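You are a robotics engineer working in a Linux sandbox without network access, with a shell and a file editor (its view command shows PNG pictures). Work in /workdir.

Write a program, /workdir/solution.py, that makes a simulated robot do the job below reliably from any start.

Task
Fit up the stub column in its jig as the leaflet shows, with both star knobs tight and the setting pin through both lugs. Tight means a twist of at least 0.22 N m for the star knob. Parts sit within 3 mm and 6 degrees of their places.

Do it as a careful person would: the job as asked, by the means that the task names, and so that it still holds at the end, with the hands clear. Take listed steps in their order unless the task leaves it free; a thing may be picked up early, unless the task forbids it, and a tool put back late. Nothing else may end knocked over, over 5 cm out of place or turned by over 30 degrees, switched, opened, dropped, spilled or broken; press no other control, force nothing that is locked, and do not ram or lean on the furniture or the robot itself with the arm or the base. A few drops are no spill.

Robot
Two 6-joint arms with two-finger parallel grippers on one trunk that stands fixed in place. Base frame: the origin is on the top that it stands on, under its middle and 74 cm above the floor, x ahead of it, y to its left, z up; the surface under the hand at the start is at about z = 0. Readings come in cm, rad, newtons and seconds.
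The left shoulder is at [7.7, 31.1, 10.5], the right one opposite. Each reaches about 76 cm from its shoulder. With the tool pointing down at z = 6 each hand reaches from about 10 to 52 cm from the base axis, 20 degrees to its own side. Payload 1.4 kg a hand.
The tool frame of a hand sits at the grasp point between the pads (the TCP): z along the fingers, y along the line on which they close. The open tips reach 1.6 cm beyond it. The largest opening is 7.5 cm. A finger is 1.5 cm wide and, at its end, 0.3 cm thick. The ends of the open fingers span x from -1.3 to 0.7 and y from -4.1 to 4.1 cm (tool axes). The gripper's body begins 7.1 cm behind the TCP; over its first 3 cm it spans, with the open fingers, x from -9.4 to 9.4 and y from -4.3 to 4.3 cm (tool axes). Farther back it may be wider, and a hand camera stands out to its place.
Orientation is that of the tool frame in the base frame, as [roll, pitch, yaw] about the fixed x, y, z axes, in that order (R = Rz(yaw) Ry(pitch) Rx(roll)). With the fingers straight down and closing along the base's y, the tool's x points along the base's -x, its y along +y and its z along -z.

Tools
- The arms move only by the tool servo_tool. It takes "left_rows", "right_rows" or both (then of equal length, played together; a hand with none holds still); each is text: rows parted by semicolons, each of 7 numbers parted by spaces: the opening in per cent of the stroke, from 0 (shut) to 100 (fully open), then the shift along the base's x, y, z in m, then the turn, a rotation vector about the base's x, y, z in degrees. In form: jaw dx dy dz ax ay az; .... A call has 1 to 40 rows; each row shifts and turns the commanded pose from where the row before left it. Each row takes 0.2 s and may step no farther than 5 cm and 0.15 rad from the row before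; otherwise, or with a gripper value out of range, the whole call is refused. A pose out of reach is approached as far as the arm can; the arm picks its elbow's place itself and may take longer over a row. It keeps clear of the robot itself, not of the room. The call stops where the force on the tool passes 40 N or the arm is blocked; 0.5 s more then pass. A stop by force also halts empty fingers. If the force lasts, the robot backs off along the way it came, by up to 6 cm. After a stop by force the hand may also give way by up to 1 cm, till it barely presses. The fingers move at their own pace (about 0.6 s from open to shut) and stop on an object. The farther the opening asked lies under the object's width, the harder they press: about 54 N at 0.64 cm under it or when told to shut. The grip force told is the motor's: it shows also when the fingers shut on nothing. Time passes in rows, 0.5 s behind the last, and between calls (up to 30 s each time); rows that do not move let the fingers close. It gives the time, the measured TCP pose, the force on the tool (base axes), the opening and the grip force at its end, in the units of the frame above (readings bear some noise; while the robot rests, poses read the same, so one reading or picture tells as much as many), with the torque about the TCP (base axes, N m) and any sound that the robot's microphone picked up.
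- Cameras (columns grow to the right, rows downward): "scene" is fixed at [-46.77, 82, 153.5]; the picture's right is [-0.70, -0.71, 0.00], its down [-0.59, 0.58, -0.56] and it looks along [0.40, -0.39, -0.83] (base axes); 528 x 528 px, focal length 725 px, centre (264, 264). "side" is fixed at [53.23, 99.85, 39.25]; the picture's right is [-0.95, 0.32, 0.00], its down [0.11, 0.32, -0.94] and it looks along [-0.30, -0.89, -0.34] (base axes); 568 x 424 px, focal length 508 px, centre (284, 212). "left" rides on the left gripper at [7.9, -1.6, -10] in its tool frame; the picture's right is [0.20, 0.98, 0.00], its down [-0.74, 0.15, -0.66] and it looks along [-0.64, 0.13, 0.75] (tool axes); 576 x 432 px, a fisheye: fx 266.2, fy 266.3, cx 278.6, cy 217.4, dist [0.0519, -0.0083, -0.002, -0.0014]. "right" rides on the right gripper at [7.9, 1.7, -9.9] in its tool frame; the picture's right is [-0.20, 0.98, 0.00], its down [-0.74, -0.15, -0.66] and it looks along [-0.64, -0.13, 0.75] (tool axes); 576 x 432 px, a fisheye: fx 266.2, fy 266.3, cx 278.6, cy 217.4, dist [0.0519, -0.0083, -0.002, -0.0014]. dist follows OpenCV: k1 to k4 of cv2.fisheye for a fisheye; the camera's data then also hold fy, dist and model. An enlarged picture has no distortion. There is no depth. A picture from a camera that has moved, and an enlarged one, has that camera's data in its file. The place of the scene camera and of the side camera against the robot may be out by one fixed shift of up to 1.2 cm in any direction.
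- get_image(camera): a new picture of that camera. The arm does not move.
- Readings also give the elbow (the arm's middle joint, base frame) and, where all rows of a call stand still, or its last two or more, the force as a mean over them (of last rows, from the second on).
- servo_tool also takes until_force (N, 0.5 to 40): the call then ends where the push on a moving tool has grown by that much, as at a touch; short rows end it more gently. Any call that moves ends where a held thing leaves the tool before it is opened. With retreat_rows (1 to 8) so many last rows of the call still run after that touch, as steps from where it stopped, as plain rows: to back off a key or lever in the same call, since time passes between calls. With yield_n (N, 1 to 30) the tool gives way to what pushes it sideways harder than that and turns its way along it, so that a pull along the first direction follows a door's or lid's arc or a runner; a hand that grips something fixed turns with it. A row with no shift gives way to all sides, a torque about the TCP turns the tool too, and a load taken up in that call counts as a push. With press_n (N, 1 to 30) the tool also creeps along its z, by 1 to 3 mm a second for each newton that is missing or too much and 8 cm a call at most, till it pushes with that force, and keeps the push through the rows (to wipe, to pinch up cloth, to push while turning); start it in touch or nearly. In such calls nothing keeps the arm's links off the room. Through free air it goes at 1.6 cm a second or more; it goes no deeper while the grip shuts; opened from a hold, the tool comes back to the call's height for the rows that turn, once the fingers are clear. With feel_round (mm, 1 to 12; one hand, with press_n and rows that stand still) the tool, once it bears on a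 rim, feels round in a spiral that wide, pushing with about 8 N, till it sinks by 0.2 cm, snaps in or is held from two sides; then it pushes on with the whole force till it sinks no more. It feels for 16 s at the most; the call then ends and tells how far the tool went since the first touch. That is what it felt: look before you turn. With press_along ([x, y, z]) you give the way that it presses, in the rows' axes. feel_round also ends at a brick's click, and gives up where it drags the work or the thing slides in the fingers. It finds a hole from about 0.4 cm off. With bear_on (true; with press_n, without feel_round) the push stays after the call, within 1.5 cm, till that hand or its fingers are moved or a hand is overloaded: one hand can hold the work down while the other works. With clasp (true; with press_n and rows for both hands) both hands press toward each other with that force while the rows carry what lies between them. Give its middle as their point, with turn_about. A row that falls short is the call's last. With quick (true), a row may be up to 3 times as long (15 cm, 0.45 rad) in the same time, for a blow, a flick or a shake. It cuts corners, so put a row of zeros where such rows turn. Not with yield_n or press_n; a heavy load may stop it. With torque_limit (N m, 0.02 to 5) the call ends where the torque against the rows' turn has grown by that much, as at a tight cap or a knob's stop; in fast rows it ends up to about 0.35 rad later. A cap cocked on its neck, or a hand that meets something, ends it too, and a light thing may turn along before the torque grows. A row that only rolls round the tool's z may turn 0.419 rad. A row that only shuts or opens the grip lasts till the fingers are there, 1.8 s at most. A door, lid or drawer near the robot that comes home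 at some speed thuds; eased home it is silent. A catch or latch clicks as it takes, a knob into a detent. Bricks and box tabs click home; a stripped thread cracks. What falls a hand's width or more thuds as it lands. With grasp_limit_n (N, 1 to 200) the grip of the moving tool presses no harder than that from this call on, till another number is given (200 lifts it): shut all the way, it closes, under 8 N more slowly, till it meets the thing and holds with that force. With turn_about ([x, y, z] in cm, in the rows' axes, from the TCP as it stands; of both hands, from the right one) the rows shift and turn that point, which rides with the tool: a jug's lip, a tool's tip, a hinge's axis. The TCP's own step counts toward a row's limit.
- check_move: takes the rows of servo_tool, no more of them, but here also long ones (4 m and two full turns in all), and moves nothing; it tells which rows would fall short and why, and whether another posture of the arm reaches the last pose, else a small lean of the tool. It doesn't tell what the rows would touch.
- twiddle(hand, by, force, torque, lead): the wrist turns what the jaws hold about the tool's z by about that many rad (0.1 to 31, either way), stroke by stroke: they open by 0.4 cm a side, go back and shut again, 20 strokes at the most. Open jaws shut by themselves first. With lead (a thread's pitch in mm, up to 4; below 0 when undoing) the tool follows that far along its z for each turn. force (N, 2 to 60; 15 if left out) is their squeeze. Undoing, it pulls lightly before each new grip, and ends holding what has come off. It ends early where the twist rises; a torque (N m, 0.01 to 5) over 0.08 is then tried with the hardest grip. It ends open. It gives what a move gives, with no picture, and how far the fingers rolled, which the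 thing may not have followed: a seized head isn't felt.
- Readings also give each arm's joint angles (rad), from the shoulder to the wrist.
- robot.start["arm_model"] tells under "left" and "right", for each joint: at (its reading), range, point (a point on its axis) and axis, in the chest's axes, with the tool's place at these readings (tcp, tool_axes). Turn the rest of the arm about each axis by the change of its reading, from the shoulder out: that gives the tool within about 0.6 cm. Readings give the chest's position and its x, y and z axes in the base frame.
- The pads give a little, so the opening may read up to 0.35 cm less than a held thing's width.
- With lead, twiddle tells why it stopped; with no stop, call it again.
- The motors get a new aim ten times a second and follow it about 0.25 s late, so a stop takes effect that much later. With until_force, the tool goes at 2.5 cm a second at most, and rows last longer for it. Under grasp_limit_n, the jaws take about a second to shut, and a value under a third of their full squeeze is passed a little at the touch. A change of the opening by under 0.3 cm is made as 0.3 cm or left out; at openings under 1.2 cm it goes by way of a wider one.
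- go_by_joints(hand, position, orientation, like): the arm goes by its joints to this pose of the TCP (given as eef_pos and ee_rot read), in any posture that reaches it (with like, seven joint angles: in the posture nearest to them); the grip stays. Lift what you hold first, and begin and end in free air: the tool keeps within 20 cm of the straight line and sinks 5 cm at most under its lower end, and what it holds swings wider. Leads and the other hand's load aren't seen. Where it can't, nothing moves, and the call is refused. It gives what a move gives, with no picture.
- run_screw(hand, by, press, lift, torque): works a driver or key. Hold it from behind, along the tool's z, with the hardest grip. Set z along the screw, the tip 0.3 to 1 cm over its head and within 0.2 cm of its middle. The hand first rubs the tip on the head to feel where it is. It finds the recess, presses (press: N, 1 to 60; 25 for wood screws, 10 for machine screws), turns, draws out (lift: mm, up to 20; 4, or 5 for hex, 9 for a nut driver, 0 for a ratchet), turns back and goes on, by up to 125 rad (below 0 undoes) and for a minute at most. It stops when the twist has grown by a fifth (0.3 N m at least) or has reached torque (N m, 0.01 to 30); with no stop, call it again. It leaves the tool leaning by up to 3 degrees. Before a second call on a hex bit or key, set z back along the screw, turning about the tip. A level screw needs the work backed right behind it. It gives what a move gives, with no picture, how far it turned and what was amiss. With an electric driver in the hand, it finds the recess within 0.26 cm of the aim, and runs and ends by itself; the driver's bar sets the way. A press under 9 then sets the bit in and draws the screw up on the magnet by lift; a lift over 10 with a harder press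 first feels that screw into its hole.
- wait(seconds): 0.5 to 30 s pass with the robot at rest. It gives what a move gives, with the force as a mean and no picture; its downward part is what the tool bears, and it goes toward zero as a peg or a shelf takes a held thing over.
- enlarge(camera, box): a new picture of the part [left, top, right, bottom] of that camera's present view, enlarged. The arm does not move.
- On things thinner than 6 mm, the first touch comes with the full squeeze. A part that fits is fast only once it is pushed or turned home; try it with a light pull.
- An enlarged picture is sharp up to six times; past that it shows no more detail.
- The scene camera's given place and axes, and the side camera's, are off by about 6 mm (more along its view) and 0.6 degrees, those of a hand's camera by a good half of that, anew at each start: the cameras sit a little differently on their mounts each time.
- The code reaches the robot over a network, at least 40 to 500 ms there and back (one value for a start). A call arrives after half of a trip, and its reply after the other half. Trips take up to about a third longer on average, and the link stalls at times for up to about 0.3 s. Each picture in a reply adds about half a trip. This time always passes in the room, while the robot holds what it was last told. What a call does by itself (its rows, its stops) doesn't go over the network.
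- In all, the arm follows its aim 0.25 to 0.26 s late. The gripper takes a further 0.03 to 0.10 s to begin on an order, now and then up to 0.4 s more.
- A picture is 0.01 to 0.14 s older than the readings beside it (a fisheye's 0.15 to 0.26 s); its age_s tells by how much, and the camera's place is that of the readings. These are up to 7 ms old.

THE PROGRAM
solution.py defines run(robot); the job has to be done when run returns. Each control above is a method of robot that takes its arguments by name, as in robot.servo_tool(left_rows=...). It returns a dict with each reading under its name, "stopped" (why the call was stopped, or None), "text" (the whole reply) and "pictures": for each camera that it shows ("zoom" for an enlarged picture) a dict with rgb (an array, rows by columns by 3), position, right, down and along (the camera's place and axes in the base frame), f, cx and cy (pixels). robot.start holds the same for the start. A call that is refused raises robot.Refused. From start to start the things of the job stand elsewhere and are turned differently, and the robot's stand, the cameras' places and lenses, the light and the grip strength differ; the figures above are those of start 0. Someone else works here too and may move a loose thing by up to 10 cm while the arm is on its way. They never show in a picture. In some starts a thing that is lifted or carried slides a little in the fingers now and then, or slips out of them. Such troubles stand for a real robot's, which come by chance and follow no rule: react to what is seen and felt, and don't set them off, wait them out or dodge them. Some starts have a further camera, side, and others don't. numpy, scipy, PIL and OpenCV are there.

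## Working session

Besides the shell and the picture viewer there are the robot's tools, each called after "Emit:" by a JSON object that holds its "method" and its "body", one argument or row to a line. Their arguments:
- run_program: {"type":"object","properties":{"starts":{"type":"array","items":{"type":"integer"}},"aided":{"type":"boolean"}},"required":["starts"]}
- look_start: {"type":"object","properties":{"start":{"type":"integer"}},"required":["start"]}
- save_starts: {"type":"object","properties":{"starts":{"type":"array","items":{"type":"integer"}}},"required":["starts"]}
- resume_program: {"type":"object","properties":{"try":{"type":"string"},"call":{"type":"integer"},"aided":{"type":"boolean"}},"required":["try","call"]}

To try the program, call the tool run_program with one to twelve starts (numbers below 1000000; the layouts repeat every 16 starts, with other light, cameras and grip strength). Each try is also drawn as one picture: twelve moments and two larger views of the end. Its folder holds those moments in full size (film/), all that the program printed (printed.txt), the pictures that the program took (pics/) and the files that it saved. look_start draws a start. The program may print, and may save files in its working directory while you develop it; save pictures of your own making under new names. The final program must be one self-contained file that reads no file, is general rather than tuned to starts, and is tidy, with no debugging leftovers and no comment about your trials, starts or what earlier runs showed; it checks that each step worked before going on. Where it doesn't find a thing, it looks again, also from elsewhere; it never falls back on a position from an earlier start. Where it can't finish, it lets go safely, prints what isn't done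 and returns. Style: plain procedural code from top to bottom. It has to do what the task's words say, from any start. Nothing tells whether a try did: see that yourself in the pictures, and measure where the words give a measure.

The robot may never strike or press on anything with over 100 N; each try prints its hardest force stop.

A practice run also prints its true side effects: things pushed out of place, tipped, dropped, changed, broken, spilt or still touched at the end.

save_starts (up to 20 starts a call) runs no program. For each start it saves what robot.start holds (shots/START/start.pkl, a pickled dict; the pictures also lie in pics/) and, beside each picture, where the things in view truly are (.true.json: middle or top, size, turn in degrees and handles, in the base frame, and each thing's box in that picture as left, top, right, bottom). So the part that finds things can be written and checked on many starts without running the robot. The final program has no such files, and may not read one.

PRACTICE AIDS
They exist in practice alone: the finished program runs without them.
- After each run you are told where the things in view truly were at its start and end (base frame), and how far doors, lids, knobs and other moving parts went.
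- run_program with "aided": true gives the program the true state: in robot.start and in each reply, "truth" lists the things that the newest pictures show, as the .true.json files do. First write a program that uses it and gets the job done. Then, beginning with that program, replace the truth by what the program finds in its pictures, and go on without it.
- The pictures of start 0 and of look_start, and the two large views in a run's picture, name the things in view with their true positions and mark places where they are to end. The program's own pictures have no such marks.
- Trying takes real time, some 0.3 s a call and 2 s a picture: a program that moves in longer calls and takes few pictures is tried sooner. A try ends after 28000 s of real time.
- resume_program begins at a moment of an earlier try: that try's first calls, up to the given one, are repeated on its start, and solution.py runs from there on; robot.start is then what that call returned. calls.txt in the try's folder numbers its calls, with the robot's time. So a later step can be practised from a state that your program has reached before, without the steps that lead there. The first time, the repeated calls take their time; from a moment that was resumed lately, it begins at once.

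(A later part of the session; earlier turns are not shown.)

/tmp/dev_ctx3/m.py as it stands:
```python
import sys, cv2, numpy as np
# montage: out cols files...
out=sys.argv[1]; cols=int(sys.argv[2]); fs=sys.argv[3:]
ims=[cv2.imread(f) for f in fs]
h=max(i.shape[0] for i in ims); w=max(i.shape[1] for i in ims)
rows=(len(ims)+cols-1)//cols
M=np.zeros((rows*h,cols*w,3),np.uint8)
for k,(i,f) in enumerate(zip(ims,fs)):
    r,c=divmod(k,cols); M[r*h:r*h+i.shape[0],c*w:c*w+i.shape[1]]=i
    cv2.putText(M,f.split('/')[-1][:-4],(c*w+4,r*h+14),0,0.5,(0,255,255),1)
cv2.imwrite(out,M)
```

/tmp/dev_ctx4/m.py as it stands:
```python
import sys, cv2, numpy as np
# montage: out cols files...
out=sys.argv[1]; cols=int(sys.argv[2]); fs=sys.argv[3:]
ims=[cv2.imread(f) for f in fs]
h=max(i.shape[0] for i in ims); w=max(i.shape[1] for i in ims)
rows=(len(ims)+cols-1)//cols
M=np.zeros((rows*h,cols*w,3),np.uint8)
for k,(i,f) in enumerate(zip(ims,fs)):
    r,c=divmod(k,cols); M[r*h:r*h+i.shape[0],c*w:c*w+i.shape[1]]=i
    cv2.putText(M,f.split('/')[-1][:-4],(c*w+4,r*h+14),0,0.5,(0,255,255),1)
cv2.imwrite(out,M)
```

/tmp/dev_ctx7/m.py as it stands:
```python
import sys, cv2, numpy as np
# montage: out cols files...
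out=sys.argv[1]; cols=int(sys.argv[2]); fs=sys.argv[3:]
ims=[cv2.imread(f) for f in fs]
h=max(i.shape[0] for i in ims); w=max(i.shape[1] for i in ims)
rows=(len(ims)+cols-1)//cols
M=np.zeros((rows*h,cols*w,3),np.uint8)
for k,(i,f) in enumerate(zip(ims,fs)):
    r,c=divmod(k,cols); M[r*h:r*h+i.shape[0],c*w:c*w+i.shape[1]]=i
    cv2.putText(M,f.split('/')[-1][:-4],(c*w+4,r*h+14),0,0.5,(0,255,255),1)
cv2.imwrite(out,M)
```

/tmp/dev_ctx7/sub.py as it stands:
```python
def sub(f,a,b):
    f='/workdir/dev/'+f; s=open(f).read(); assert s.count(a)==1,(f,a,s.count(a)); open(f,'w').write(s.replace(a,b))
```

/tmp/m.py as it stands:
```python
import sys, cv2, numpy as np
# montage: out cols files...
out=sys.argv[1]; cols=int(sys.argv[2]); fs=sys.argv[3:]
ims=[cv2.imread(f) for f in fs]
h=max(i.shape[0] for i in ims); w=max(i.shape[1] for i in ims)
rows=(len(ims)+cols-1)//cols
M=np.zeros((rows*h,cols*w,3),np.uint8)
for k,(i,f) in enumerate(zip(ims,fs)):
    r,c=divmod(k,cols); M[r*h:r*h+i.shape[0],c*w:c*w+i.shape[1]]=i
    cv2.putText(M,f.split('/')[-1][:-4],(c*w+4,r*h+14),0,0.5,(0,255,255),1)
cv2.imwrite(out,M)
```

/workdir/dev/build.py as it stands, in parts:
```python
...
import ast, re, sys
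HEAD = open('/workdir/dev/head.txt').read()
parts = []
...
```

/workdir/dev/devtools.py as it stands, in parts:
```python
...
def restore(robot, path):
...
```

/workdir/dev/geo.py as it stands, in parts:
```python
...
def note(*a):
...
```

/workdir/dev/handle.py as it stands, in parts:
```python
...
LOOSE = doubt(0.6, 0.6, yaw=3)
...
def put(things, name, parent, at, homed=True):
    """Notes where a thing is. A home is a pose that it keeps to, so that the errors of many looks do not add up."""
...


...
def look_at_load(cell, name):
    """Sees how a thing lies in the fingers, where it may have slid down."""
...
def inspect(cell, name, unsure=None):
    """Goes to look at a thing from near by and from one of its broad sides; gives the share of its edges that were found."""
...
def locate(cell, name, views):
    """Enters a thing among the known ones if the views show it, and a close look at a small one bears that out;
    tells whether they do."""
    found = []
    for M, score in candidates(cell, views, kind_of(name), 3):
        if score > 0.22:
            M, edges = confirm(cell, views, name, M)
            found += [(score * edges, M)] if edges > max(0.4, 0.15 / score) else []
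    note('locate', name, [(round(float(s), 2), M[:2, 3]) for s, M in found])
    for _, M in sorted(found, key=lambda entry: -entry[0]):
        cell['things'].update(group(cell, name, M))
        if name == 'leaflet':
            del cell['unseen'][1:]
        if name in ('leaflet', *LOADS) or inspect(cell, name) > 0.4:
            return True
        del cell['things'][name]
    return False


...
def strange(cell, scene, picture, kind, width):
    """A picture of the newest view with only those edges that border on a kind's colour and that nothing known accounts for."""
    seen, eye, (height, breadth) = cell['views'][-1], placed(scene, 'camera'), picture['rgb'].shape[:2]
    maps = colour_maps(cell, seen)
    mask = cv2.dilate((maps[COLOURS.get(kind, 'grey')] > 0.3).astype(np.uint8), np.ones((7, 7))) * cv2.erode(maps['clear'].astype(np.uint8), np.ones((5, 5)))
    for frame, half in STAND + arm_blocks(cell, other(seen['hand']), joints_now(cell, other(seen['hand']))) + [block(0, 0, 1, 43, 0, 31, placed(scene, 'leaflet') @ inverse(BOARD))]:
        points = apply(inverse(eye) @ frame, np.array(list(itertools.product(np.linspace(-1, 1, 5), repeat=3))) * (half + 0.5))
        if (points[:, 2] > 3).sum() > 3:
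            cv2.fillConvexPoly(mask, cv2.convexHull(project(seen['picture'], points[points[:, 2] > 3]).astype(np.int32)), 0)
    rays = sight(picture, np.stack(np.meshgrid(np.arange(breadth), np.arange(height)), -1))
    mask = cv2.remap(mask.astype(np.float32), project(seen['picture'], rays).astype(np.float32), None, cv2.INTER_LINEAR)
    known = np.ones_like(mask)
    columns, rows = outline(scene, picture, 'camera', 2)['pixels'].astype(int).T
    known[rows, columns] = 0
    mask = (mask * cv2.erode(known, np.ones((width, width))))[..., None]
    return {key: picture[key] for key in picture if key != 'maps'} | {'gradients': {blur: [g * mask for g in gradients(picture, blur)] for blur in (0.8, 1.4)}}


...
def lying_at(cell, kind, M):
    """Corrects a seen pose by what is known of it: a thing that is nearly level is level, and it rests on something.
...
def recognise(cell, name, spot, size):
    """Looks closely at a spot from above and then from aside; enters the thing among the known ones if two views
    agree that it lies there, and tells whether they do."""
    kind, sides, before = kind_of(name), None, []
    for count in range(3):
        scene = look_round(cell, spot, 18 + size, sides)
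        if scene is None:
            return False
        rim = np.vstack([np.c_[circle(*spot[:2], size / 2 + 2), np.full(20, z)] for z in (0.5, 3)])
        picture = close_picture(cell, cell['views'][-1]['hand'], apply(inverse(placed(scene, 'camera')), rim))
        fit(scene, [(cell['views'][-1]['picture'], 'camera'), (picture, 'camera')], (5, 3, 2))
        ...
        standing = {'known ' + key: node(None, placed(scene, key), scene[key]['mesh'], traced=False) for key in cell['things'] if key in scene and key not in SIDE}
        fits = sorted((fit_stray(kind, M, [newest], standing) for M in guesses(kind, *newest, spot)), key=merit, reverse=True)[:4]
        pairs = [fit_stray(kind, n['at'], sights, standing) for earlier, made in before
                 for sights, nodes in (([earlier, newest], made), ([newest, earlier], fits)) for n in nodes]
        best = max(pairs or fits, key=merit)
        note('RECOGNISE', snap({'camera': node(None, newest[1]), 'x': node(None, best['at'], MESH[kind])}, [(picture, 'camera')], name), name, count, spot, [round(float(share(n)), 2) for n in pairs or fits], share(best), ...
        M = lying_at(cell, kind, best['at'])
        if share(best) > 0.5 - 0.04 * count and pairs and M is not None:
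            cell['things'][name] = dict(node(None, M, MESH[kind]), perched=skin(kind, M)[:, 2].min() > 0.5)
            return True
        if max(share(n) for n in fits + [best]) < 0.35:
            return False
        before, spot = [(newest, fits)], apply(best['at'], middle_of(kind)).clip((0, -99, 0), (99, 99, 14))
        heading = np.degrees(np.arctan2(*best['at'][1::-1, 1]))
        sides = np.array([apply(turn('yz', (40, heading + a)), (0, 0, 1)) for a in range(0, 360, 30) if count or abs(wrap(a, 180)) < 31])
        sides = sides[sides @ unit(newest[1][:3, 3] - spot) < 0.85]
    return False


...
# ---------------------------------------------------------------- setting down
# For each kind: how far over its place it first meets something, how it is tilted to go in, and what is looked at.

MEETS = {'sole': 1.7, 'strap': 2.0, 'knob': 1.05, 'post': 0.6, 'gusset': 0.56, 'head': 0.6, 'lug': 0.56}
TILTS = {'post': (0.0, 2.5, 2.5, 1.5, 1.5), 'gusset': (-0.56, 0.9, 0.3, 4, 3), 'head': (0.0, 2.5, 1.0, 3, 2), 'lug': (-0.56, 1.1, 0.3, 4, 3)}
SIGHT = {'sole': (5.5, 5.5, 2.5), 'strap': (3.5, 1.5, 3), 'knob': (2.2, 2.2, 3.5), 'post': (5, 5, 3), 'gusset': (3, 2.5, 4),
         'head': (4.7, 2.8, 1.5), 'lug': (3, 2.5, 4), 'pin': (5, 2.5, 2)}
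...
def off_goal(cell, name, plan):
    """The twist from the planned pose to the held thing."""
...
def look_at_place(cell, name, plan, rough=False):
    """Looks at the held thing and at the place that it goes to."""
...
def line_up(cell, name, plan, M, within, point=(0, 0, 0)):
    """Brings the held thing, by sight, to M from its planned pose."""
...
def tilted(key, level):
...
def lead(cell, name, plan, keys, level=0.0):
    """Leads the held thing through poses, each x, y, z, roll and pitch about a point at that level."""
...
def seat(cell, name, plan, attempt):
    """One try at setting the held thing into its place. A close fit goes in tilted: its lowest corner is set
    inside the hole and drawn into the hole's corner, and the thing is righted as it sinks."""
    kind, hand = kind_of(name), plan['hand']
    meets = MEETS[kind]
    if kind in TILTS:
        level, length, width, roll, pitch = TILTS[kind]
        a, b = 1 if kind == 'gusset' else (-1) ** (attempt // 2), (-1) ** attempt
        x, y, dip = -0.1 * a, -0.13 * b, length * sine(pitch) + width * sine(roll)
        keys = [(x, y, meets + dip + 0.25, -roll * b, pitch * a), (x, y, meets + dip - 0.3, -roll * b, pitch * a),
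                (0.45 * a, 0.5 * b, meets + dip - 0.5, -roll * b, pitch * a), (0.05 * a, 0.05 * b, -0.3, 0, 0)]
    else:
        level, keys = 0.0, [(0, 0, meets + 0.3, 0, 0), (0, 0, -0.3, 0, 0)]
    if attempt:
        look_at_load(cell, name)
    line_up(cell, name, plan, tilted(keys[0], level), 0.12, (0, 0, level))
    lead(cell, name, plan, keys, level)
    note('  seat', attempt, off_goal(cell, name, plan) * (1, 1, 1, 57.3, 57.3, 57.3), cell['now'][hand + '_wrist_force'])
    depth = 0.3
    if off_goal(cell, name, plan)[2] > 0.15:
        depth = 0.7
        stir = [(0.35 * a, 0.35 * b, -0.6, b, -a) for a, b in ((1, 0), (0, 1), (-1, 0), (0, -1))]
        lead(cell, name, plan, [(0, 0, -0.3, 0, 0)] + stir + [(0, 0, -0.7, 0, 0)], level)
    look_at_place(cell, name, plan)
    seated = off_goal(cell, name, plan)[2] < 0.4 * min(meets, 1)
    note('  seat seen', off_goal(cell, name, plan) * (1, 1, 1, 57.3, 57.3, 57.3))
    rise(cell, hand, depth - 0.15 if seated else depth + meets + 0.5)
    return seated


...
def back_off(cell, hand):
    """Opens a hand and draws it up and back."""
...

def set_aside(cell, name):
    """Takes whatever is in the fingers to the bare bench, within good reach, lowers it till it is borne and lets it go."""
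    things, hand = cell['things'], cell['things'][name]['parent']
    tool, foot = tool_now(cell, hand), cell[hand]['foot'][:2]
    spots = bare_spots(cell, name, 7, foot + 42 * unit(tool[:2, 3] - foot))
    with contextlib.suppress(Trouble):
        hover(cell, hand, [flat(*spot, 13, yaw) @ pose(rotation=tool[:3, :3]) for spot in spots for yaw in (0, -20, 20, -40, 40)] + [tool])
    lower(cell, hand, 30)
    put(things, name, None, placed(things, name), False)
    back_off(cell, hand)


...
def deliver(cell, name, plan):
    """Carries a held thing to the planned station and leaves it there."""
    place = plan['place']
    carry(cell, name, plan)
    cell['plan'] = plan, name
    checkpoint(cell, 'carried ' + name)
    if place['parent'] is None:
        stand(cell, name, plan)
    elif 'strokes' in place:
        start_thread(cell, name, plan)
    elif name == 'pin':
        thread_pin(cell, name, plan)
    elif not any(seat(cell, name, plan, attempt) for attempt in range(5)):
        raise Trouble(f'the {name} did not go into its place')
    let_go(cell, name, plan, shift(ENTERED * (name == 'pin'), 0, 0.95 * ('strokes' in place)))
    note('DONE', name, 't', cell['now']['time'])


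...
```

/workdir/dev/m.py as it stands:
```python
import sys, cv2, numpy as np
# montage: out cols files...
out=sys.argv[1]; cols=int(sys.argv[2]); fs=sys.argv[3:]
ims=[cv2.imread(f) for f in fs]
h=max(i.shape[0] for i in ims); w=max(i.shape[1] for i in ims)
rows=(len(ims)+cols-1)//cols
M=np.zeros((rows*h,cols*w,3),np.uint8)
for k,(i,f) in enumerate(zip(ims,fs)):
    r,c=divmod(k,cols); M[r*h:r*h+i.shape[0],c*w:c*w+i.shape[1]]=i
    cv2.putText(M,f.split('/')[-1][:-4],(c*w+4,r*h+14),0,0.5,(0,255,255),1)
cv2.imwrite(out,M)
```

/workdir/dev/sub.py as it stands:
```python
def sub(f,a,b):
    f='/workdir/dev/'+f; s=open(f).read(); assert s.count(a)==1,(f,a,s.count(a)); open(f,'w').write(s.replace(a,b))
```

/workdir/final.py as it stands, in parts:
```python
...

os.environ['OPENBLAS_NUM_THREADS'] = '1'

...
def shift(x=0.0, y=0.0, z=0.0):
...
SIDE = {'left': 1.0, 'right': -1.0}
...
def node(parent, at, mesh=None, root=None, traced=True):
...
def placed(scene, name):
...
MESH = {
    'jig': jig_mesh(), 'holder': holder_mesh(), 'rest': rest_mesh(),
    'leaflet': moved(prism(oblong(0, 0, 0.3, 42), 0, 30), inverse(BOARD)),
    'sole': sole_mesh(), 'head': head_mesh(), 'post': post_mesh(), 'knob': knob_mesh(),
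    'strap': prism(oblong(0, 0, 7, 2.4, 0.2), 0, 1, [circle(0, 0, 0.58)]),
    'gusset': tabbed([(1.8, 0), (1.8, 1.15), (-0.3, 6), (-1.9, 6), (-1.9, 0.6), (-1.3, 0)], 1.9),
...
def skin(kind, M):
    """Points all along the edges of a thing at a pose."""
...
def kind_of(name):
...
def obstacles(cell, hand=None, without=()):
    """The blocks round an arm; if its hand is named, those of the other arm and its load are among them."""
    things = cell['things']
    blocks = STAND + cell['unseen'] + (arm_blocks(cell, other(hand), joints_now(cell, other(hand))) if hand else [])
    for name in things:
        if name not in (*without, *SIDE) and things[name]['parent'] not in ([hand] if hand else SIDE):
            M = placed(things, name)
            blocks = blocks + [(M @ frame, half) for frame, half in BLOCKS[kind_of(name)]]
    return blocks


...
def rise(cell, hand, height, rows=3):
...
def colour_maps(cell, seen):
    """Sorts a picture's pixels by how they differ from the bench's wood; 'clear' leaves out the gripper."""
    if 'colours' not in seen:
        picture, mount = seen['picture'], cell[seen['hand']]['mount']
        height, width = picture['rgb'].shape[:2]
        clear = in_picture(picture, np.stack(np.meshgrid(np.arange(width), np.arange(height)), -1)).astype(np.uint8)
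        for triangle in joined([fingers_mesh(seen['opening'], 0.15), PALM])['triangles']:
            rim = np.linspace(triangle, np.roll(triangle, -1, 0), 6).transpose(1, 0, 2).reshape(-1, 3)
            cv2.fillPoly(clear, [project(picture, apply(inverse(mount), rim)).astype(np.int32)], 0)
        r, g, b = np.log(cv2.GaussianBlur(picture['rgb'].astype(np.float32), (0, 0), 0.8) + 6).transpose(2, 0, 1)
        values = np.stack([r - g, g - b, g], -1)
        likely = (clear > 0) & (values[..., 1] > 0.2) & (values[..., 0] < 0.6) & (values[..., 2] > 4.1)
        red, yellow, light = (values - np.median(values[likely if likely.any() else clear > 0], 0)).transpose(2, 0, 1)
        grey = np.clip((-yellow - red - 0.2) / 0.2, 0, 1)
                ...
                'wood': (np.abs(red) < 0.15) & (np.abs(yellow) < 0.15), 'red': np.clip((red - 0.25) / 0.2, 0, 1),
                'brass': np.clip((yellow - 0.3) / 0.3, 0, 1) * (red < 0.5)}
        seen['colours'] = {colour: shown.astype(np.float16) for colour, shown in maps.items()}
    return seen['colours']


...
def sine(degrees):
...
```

```bash
cd /workdir; grep -n -A1 "did not go into" runs/039_start254/log.txt | grep checkpoint; cat > solution.py <<'EOF'
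import os; os.environ["OPENBLAS_NUM_THREADS"]="1"
import sys; sys.path.insert(0,'/workdir/dev')
from handle import *
from devtools import *
import traceback
def trial(cell,name,plan,b,dx,draw,endx,label):
    hand=plan['hand']; level,length,width,roll,pitch=TILTS['gusset']; meets=.56; a=1
    x,y,dip=-0.1+dx,-0.13*b,length*sine(pitch)+width*sine(roll)
    keys=[(x,y,meets+dip+.25,-roll*b,pitch),(x,y,meets+dip-.3,-roll*b,pitch),(draw+dx,.5*b,meets+dip-.5,-roll*b,pitch),(endx+dx,.05*b,-.3,0,0)]
    line_up(cell,name,plan,tilted(keys[0],level),.12,(0,0,level))
    o=lambda:off_goal(cell,name,plan)*(1,1,1,57.3,57.3,57.3)
    note('X',label,b,'start',o())
    for k in range(3):
        lead(cell,name,plan,keys[k:k+2],level); note('X   leg',k,o(),cell['now'][hand+'_wrist_force'])
    look_at_place(cell,name,plan); note('X   seen',o())
    rise(cell,hand,1.5)
def run(robot):
    cell=restore(robot,'/workdir/runs/039_start254/cell_'+CK+'.pkl')
    plan,name=cell['plan'][:2]
    try:
        look_at_load(cell,name)
        for label,dx,draw,endx in (('base',0,.45,.05),('dx.15',.15,.45,.05),('draw.9',0,.9,.05),('end.35',0,.6,.35)):
            for b in (1,-1): trial(cell,name,plan,b,dx,draw,endx,label)
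    except Exception as e:
        note(traceback.format_exc()); print('FAIL',repr(e))
EOF
```

```text
1033-== checkpoint trouble 3 call 1036 time 1739.8
1154-== checkpoint trouble 4 call 1127 time 1898.9
1287-== checkpoint trouble 5 call 1258 time 2126.8
```

```bash
cd /workdir; sed -i "s/^import traceback/import traceback\nCK='trouble3'/" solution.py; head -7 solution.py | tail -2
```

```text
CK='trouble3'
def trial(cell,name,plan,b,dx,draw,endx,label):
```

Emit:
{"method": "resume_program", "body": {
  "try": "039_start254",
  "call": 1036
}}

```text
start 254: the program ran to its end; ended at 2027 s after 212 calls; force stops 0; side effects: col gusset0 is still touched; picture: runs/041_start254/film.png
truly, at the start (base frame, cm): sole plate middle [23.6, 42.4, 2.3], turned -100.0 degrees; slotted head plate middle [36.4, 40.1, 2.3], turned -100.0 degrees; square post middle [54.7, 53.7, 5.3], turned -72.0 degrees; stiffener gusset middle [28.2, -10.6, 4.7], turned -167.0 degrees; stiffener gusset middle [29.3, -15.5, 4.7], turned -167.0 degrees; stiffener gusset middle [30.4, -20.4, 4.7], turned -167.0 degrees; stiffener gusset middle [31.5, -25.3, 4.7], turned -167.0 degrees; fork lug middle [36.5, -8.8, 3.9], turned -167.0 degrees; fork lug middle [37.5, -13.7, 3.9], turned -167.0 degrees; setting pin middle [39.3, -21.5, 3.4], turned -77.0 degrees; clamp strap middle [7.9, 51.7, 0.5], turned -23.0 degrees; clamp strap middle [33.2, 59.6, 0.5], turned 2.0 degrees; star knob middle [49.2, 11.0, 1.2], turned -117.0 degrees; star knob middle [57.2, -13.2, 1.2], turned 175.0 degrees; gusset holder middle [33.9, -17.0, 1.6], turned -77.0 degrees; plate rest middle [28.8, 41.5, 1.0], turned -100.0 degrees
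truly, at the end (base frame, cm): sole plate middle [32.0, 15.0, 2.3], turned 180.0 degrees; slotted head plate middle [36.4, 40.1, 2.3], turned -100.0 degrees; square post middle [32.1, 14.9, 7.3], turned -90.0 degrees; stiffener gusset middle [32.0, 19.4, 6.4], turned 90.0 degrees; stiffener gusset middle [29.3, -15.5, 4.7], turned -167.0 degrees; stiffener gusset middle [30.4, -20.4, 4.7], turned -167.0 degrees; stiffener gusset middle [36.5, 15.0, 5.3], turned 0.0 degrees; fork lug middle [37.5, -13.7, 3.9], turned -167.0 degrees; setting pin middle [39.3, -21.5, 3.4], turned -77.0 degrees; clamp strap middle [36.5, 24.0, 3.1], turned 90.0 degrees; clamp strap middle [27.5, 5.9, 3.1], turned -90.0 degrees; star knob middle [36.5, 24.0, 5.6], turned -59.0 degrees; star knob middle [27.5, 6.0, 5.7], turned 1.0 degrees; plate rest middle [28.8, 41.5, 1.0], turned -100.0 degrees; stub column leaflet middle [64.0, 13.7, 13.3], turned -92.0 degrees; gusset holder middle [33.9, -17.0, 1.6], turned -77.0 degrees
```

```bash
cd /workdir; grep "^X" runs/041_start254/log.txt | cut -c1-110
```

```text
X base 1 start [-0.02 -0.35  0.99 -4.76  2.82  0.16]
X   leg 0 [-0.02 -0.4   0.87 -5.03  2.8   0.1 ] [0.0, 4.6, 0.4]
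X   leg 1 [-0.02 -0.31  0.72 -6.14  3.44 -0.55] [1.1, 2.8, -1.0]
X   leg 2 [ 0.   -0.32  0.69 -1.79  1.02  0.29] [-4.0, 5.8, 1.9]
X   seen [-0.02 -0.33  0.68 -1.7   1.    0.25]
X base -1 start [-0.01  0.38  0.82  4.71  2.53  0.35]
X   leg 0 [-0.01  0.36  0.72  4.62  2.58  0.36] [0.6, 5.4, 1.6]
X   leg 1 [-0.01  0.26  0.74  5.41  3.46  0.22] [-2.0, 1.8, -0.1]
X   leg 2 [-0.    0.26  0.66  1.01  0.7   1.2 ] [2.2, 10.0, 4.2]
X   seen [-0.01  0.26  0.67  1.07  0.76  1.14]
X dx.15 1 start [-0.03 -0.12  0.96 -4.07  2.99 -0.06]
X   leg 0 [-0.01  0.03  0.63 -3.92  3.   -0.06] [1.3, 1.3, 1.3]
X   leg 1 [ 0.08  0.11  0.58 -4.82  4.15 -0.29] [1.5, -0.6, -0.3]
X   leg 2 [-0.07  0.09  0.62 -0.25  1.65  0.63] [-2.1, 3.4, 2.3]
X   seen [-0.05  0.07  0.61 -0.44  2.25  0.76]
X dx.15 -1 start [-0.01  0.03  0.89  4.01  3.08 -0.46]
X   leg 0 [-0.04  0.02  0.59  3.57  3.09 -0.26] [1.8, 0.2, 0.9]
X   leg 1 [ 0.21 -0.09  0.26  4.55  3.49 -0.06] [-2.5, -0.7, -0.2]
X   leg 2 [-0.02 -0.02  0.12  0.11  0.83  0.14] [1.3, 1.9, 2.7]
X   seen [ 0.16  0.01  0.15  0.27 -0.11  0.47]
X draw.9 1 start [-0.03 -0.05  0.83 -4.04  3.46  0.21]
X   leg 0 [-0.01 -0.06  0.71 -4.16  3.51  0.21] [0.0, 2.1, 3.2]
X   leg 1 [ 0.16 -0.04  0.66 -5.49  5.27 -0.27] [1.7, -0.2, 0.3]
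X   leg 2 [-0.02 -0.09  0.67 -0.82  2.    0.81] [-2.1, 4.0, 5.0]
X   seen [-0.02 -0.12  0.69 -0.92  2.19  0.84]
X draw.9 -1 start [-0.03  0.08  0.82  4.03  2.83 -0.11]
X   leg 0 [-0.01  0.08  0.65  3.66  2.87 -0.15] [1.0, 0.7, 0.0]
X   leg 1 [ 0.36 -0.09  0.47  4.32  3.99 -0.16] [-1.7, -1.8, -1.7]
X   leg 2 [ 0.13 -0.    0.45 -0.07  0.8   0.69] [0.8, 4.0, 3.4]
X   seen [0.18 0.02 0.45 0.21 0.04 0.79]
X end.35 1 start [-0.03 -0.15  0.86 -4.02  2.63  0.17]
X   leg 0 [-0.02 -0.17  0.83 -4.1   2.62  0.02] [0.1, 2.8, 0.0]
X   leg 1 [ 0.12  0.11  0.66 -4.99  3.6  -0.43] [-1.3, -1.0, -1.2]
X   leg 2 [ 0.03  0.08  0.61 -0.36  1.14  0.02] [-1.2, 3.3, 1.0]
X   seen [-0.05  0.1   0.62 -0.45  1.62 -0.02]
X end.35 -1 start [-0.04  0.13  0.92  4.03  2.63 -0.45]
X   leg 0 [-0.06  0.07  0.6   3.74  2.68 -0.53] [0.3, 1.9, 1.3]
X   leg 1 [ 0.08 -0.1   0.6   5.01  4.38 -0.49] [-2.5, -0.1, -0.3]
X   leg 2 [-0.02 -0.05  0.58  0.34  1.96  0.28] [0.4, 3.4, 3.7]
X   seen [-0.04 -0.05  0.62  0.42  2.05  0.4 ]
```

```bash
cd /workdir; cat > /tmp/e1.py <<'EOF'
import sys; sys.path.insert(0,'/workdir/dev')
from sub import sub
sub('handle.py', """                (0.45 * a, 0.5 * b, meets + dip - 0.5, -roll * b, pitch * a), (0.05 * a, 0.05 * b, -0.3, 0, 0)]
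""", """                (0.45 * a, 0.5 * b, meets + dip - 0.5, -roll * b, pitch * a), (0.05 * a, 0.05 * b, -0.3, 0, 0)]
        keys += np.outer((1, 1, 1.6, 1.6), (OFF_POST[attempt] * (kind == 'gusset'), 0, 0, 0, 0))
""")
sub('handle.py', """SIGHT = {'sole'""", """OFF_POST = (0, 0.12, 0.24, 0.34, -0.06, 0.2)
SIGHT = {'sole'""")
sub('handle.py', "for attempt in range(5)):", "for attempt in range(len(OFF_POST))):")
sub('handle.py', "# For each kind: how far over its place it first meets something, how it is tilted to go in, and what is looked at.",
"# For each kind: how far over its place it first meets something, how it is tilted to go in, and what is looked at.\n# A gusset can only be tilted away from the post, so its aim is shifted from attempt to attempt instead.")
EOF
python /tmp/e1.py; sed -i 's/keys += np.outer/keys = keys + np.outer/' dev/handle.py; cat > solution.py <<'EOF'
import os; os.environ["OPENBLAS_NUM_THREADS"]="1"
import sys; sys.path.insert(0,'/workdir/dev')
from handle import *
from devtools import *
import traceback
def run(robot):
    cell=restore(robot,'/workdir/runs/039_start254/cell_trouble3.pkl')
    plan,name=cell['plan'][:2]
    try:
        look_at_load(cell,name)
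        for attempt in (1,2,3,5,1,2,3,5,2,1):
            ok=seat(cell,name,plan,attempt); note('X',attempt,ok)
            if ok: rise(cell,plan['hand'],1.6)
    except Exception as e:
        note(traceback.format_exc()); print('FAIL',repr(e))
EOF
```

```text
(no output)
```

Emit:
{"method": "resume_program", "body": {
  "try": "039_start254",
  "call": 1036
}}

```text
start 254: the program ran to its end; ended at 2102 s after 252 calls; force stops 0; side effects: col gusset0 is still touched; picture: runs/042_start254/film.png
truly, at the start (base frame, cm): sole plate middle [23.6, 42.4, 2.3], turned -100.0 degrees; slotted head plate middle [36.4, 40.1, 2.3], turned -100.0 degrees; square post middle [54.7, 53.7, 5.3], turned -72.0 degrees; stiffener gusset middle [28.2, -10.6, 4.7], turned -167.0 degrees; stiffener gusset middle [29.3, -15.5, 4.7], turned -167.0 degrees; stiffener gusset middle [30.4, -20.4, 4.7], turned -167.0 degrees; stiffener gusset middle [31.5, -25.3, 4.7], turned -167.0 degrees; fork lug middle [36.5, -8.8, 3.9], turned -167.0 degrees; fork lug middle [37.5, -13.7, 3.9], turned -167.0 degrees; setting pin middle [39.3, -21.5, 3.4], turned -77.0 degrees; clamp strap middle [7.9, 51.7, 0.5], turned -23.0 degrees; clamp strap middle [33.2, 59.6, 0.5], turned 2.0 degrees; star knob middle [49.2, 11.0, 1.2], turned -117.0 degrees; star knob middle [57.2, -13.2, 1.2], turned 175.0 degrees; gusset holder middle [33.9, -17.0, 1.6], turned -77.0 degrees; plate rest middle [28.8, 41.5, 1.0], turned -100.0 degrees
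truly, at the end (base frame, cm): sole plate middle [32.0, 15.0, 2.3], turned -180.0 degrees; slotted head plate middle [36.4, 40.1, 2.3], turned -100.0 degrees; square post middle [32.1, 14.9, 7.3], turned -90.0 degrees; stiffener gusset middle [32.0, 19.5, 6.5], turned 91.0 degrees; stiffener gusset middle [29.3, -15.5, 4.7], turned -167.0 degrees; stiffener gusset middle [30.4, -20.4, 4.7], turned -167.0 degrees; stiffener gusset middle [36.5, 15.0, 5.3], turned 0.0 degrees; fork lug middle [36.5, -8.8, 3.9], turned -167.0 degrees; fork lug middle [37.5, -13.7, 3.9], turned -167.0 degrees; setting pin middle [39.3, -21.5, 3.4], turned -77.0 degrees; clamp strap middle [36.5, 24.0, 3.1], turned 90.0 degrees; clamp strap middle [27.5, 5.9, 3.1], turned -90.0 degrees; star knob middle [36.5, 24.0, 5.6], turned -59.0 degrees; star knob middle [27.5, 6.0, 5.7], turned 1.0 degrees; plate rest middle [28.8, 41.5, 1.0], turned -100.0 degrees; stub column leaflet middle [64.0, 13.7, 13.3], turned -92.0 degrees
```

```bash
cd /workdir; grep -B1 "^  seat\|^X" runs/042_start254/log.txt | grep -v "moved\|^--" | cut -c1-100
```

```text
  lined 0.11 0.41 [-0.01  0.17  0.92  4.2   2.65 -0.18]
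  seat 1 [-0.09 -0.03  0.56  0.58  1.62  0.27] [0.8, 4.4, 3.6]
  seat seen [-0.03 -0.05  0.61  0.22  1.83  0.58]
X 1 False
  lined 0.09 0.57 [ 0.13 -0.13  0.94 -4.39  3.4   0.18]
  seat 2 [ 0.16 -0.18  0.71 -1.16  1.76  0.31] [-0.8, 1.9, 4.3]
  seat seen [ 0.06 -0.38  0.69 -1.53  1.86  0.5 ]
X 2 False
  lined 0.07 0.22 [ 0.25  0.13  0.82  3.81  2.98 -0.22]
  seat 3 [ 0.23 -0.03  0.19  0.07  1.39  0.2 ] [0.6, 1.2, 2.3]
  seat seen [ 0.23  0.04  0.16 -0.35  0.33  0.7 ]
X 3 True
  lined 0.06 0.55 [ 0.08  0.05  0.86  4.31  3.44 -0.22]
  seat 5 [ 0.14 -0.02  0.16  0.57  1.53  0.27] [1.8, 1.7, 0.6]
  seat seen [0.19 0.04 0.16 0.39 0.73 0.87]
X 5 True
  lined 0.08 0.48 [0.12 0.12 0.85 4.3  3.03 0.27]
  seat 1 [ 0.18 -0.02  0.16  0.1   0.55  0.63] [2.1, 1.8, 0.6]
  seat seen [ 0.2   0.04  0.14  0.11 -0.44  1.  ]
X 1 True
  lined 0.05 0.37 [ 0.17 -0.05  0.89 -3.92  3.3  -0.09]
  seat 2 [ 0.15  0.05  0.21 -0.73  1.42 -0.42] [0.4, 2.9, 0.5]
  seat seen [ 0.2   0.01  0.18 -0.45  1.05  0.09]
X 2 True
  lined 0.06 0.25 [ 0.28  0.04  0.9   3.8   3.14 -0.1 ]
  seat 3 [ 0.2  -0.05  0.15  0.36  1.51 -0.11] [0.2, 0.2, 1.7]
  seat seen [0.25 0.03 0.16 0.37 0.51 0.27]
X 3 True
  lined 0.07 0.18 [ 0.17  0.13  0.91  3.99  3.14 -0.22]
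  seat 5 [ 0.17 -0.02  0.16  0.1   0.99  0.39] [1.1, 0.6, 1.5]
  seat seen [ 0.24  0.01  0.15 -0.24 -0.14  0.57]
X 5 True
  lined 0.12 0.2 [ 0.2  -0.1   0.99 -4.06  3.09  0.27]
  seat 2 [ 0.17  0.04  0.23 -0.47  1.39  0.2 ] [-2.1, 0.9, 0.4]
  seat seen [ 0.21  0.01  0.17 -0.07  0.85  0.32]
X 2 True
  lined 0.03 0.2 [ 0.06  0.07  0.89  3.93  3.15 -0.  ]
  seat 1 [0.04 0.04 0.13 0.37 0.82 0.63] [0.2, 1.2, 2.7]
  seat seen [ 0.23  0.04  0.14  0.28 -0.21  1.04]
X 1 True
```

```bash
cd /workdir/runs/040_start318/pics; python /workdir/dev/m.py /tmp/a.png 3 1511_left.png 1514_left.png 1515_zoom.png 1519_left.png 1520_zoom.png; python -c "
import cv2;i=cv2.imread('/tmp/a.png');cv2.imwrite('/tmp/a.png',(255*(cv2.resize(i,None,fx=.8,fy=.8,interpolation=cv2.INTER_AREA)/255.)**.75).astype('uint8'))"
```

```text
(no output)
```

View /tmp/a.png

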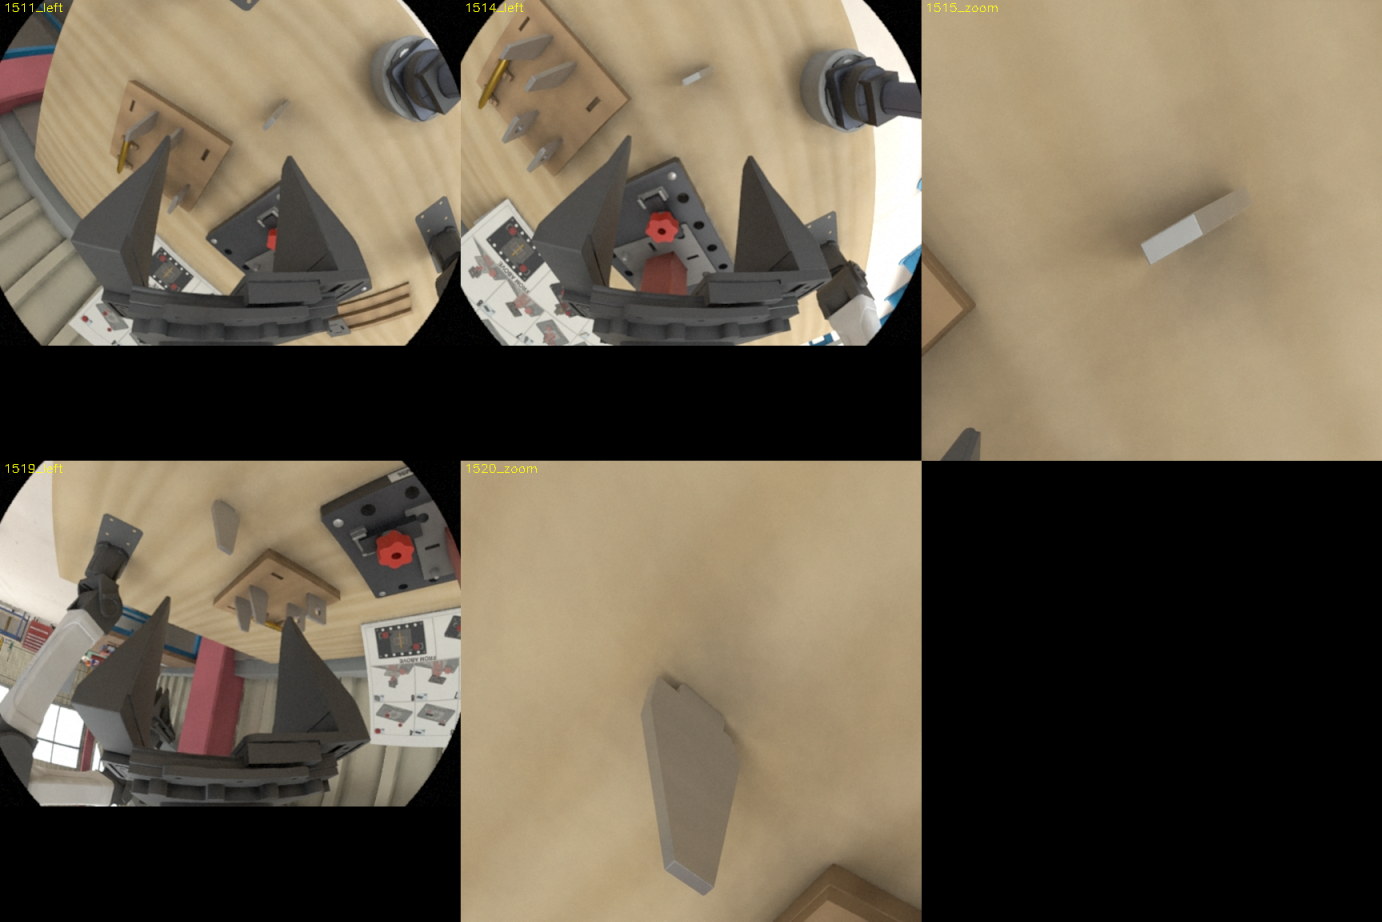

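```bash
cd /workdir; cat > /tmp/c.py <<'EOF'
import cv2,numpy as np,glob
out=[]
fs=['runs/040_start318/pics/1511_left.png','runs/040_start318/pics/1519_left.png']+[sorted(glob.glob(f'runs/{r}/pics/*_left.png'))[k] for r,k in (('040_start312',40),)]
for f in fs:
    rgb=cv2.imread(f)[:,:,::-1]
    r,g,b=np.log(cv2.GaussianBlur(rgb.astype(np.float32),(0,0),.8)+6).transpose(2,0,1)
    v=np.stack([r-g,g-b,g],-1); likely=(v[...,1]>.2)&(v[...,0]<.6)&(v[...,2]>4.1)
    red,yel,light=(v-np.median(v[likely],0)).transpose(2,0,1); s=-yel-red
    im=rgb[:,:,::-1]//2
    im[s>.10]=(255,0,0); im[s>.16]=(0,200,0); im[s>.26]=(255,255,255)
    out.append(im)
cv2.imwrite('/tmp/a.png',np.hstack(out))
EOF
python /tmp/c.py
```

```text
(no output)
```

View /tmp/a.png

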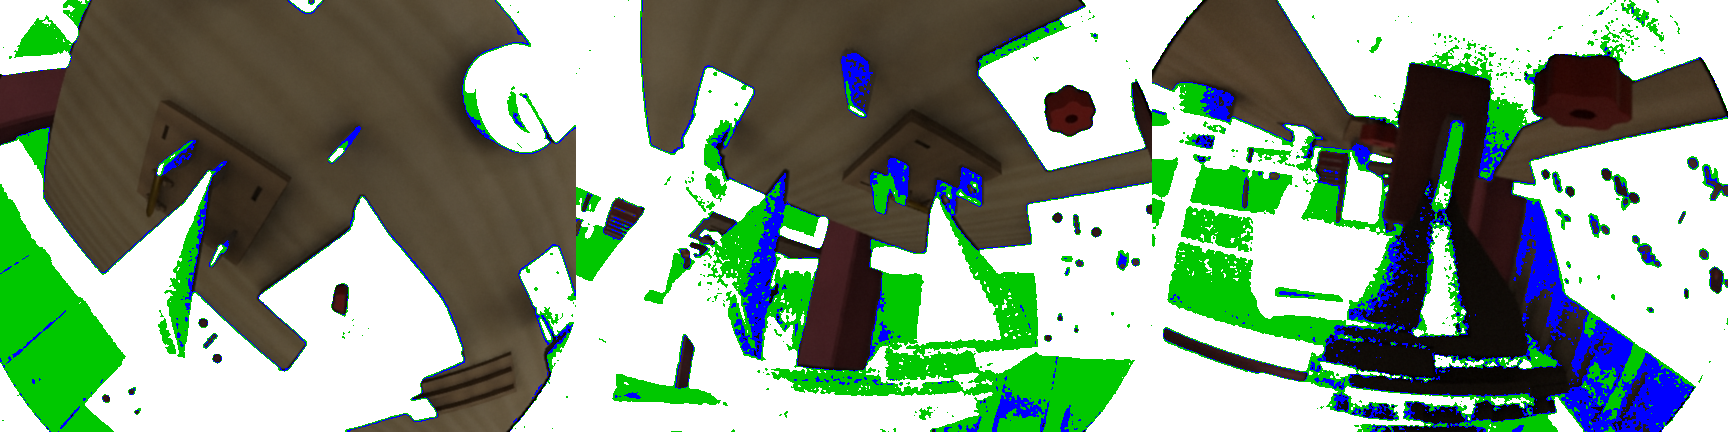

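```bash
cd /workdir; cat > /tmp/e1.py <<'EOF'
import sys; sys.path.insert(0,'/workdir/dev')
from sub import sub
sub('find.py', """'brass': np.clip((yellow - 0.3) / 0.3, 0, 1) * (red < 0.5)}""", """'brass': np.clip((yellow - 0.3) / 0.3, 0, 1) * (red < 0.5), 'steel': yellow + red < -0.08}""")
sub('handle.py', "COLOURS.get(kind, 'grey')", "COLOURS.get(kind, 'steel')")
sub('handle.py', """            cell['things'][name] = dict(node(None, M, MESH[kind]), perched=skin(kind, M)[:, 2].min() > 0.5)
            return True
""", """            cell['things'][name] = dict(node(None, M, MESH[kind]), perched=skin(kind, M)[:, 2].min() > 0.5)
            if inspect(cell, name, {name: LOOSE / 3}) > 0.4:
                return True
            del cell['things'][name]
""")
sub('handle.py', """    agree that it lies there, and tells whether they do.""", """    agree that it lies there and a third bears them out, and tells whether they do.""")
sub('handle.py', """        set_aside(cell, name)
    if things[name]['parent'] not in SIDE:
        seek""", """        set_aside(cell, name)
        places = [dict(things[name])]
    if things[name]['parent'] not in SIDE:
        seek""")
sub('handle.py', """    put(things, name, None, placed(things, name), False)
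    back_off(cell, hand)
""", """    M = placed(things, name)
    put(things, name, None, shift(z=-skin(kind_of(name), M)[:, 2].min()) @ M, False)
    back_off(cell, hand)
""")
sub('handle.py', "[2] < 0.4 * min(meets, 1)", "[2] < 0.5 * min(meets, 0.8)")
EOF
python /tmp/e1.py; grep -n "def skin" -A8 dev/*.py | head -14; cp dev/full.py solution.py
```

```text
dev/parts.py:81:def skin(kind, M):
dev/parts.py-82-    """Points all along the edges of a thing at a pose."""
dev/parts.py-83-    return apply(M, np.linspace(*MESH[kind]['edges'].transpose(1, 0, 2), 8).reshape(-1, 3))
dev/parts.py-84-
dev/parts.py-85-
dev/parts.py-86-def block(x, y, length, width, low, high, frame=np.eye(4)):
dev/parts.py-87-    return frame @ shift(x, y, (low + high) / 2), np.array([length, width, high - low]) / 2
dev/parts.py-88-
dev/parts.py-89-
```

```bash
cd /workdir; cat > /tmp/e1.py <<'EOF'
import sys; sys.path.insert(0,'/workdir/dev')
from sub import sub
sub('handle.py', "inspect(cell, name, {name: LOOSE / 3}) > 0.4", "inspect(cell, name) > 0.4")
sub('handle.py', """    M = placed(things, name)
    put(things, name, None, shift(z=-skin(kind_of(name), M)[:, 2].min()) @ M, False)
""", """    kind, M = kind_of(name), placed(things, name)
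    put(things, name, None, lying_at(cell, kind, shift(z=-skin(kind, M)[:, 2].min()) @ M), False)
""")
EOF
python /tmp/e1.py; cd dev; python -c "import handle"
```

```text
(no output)
```

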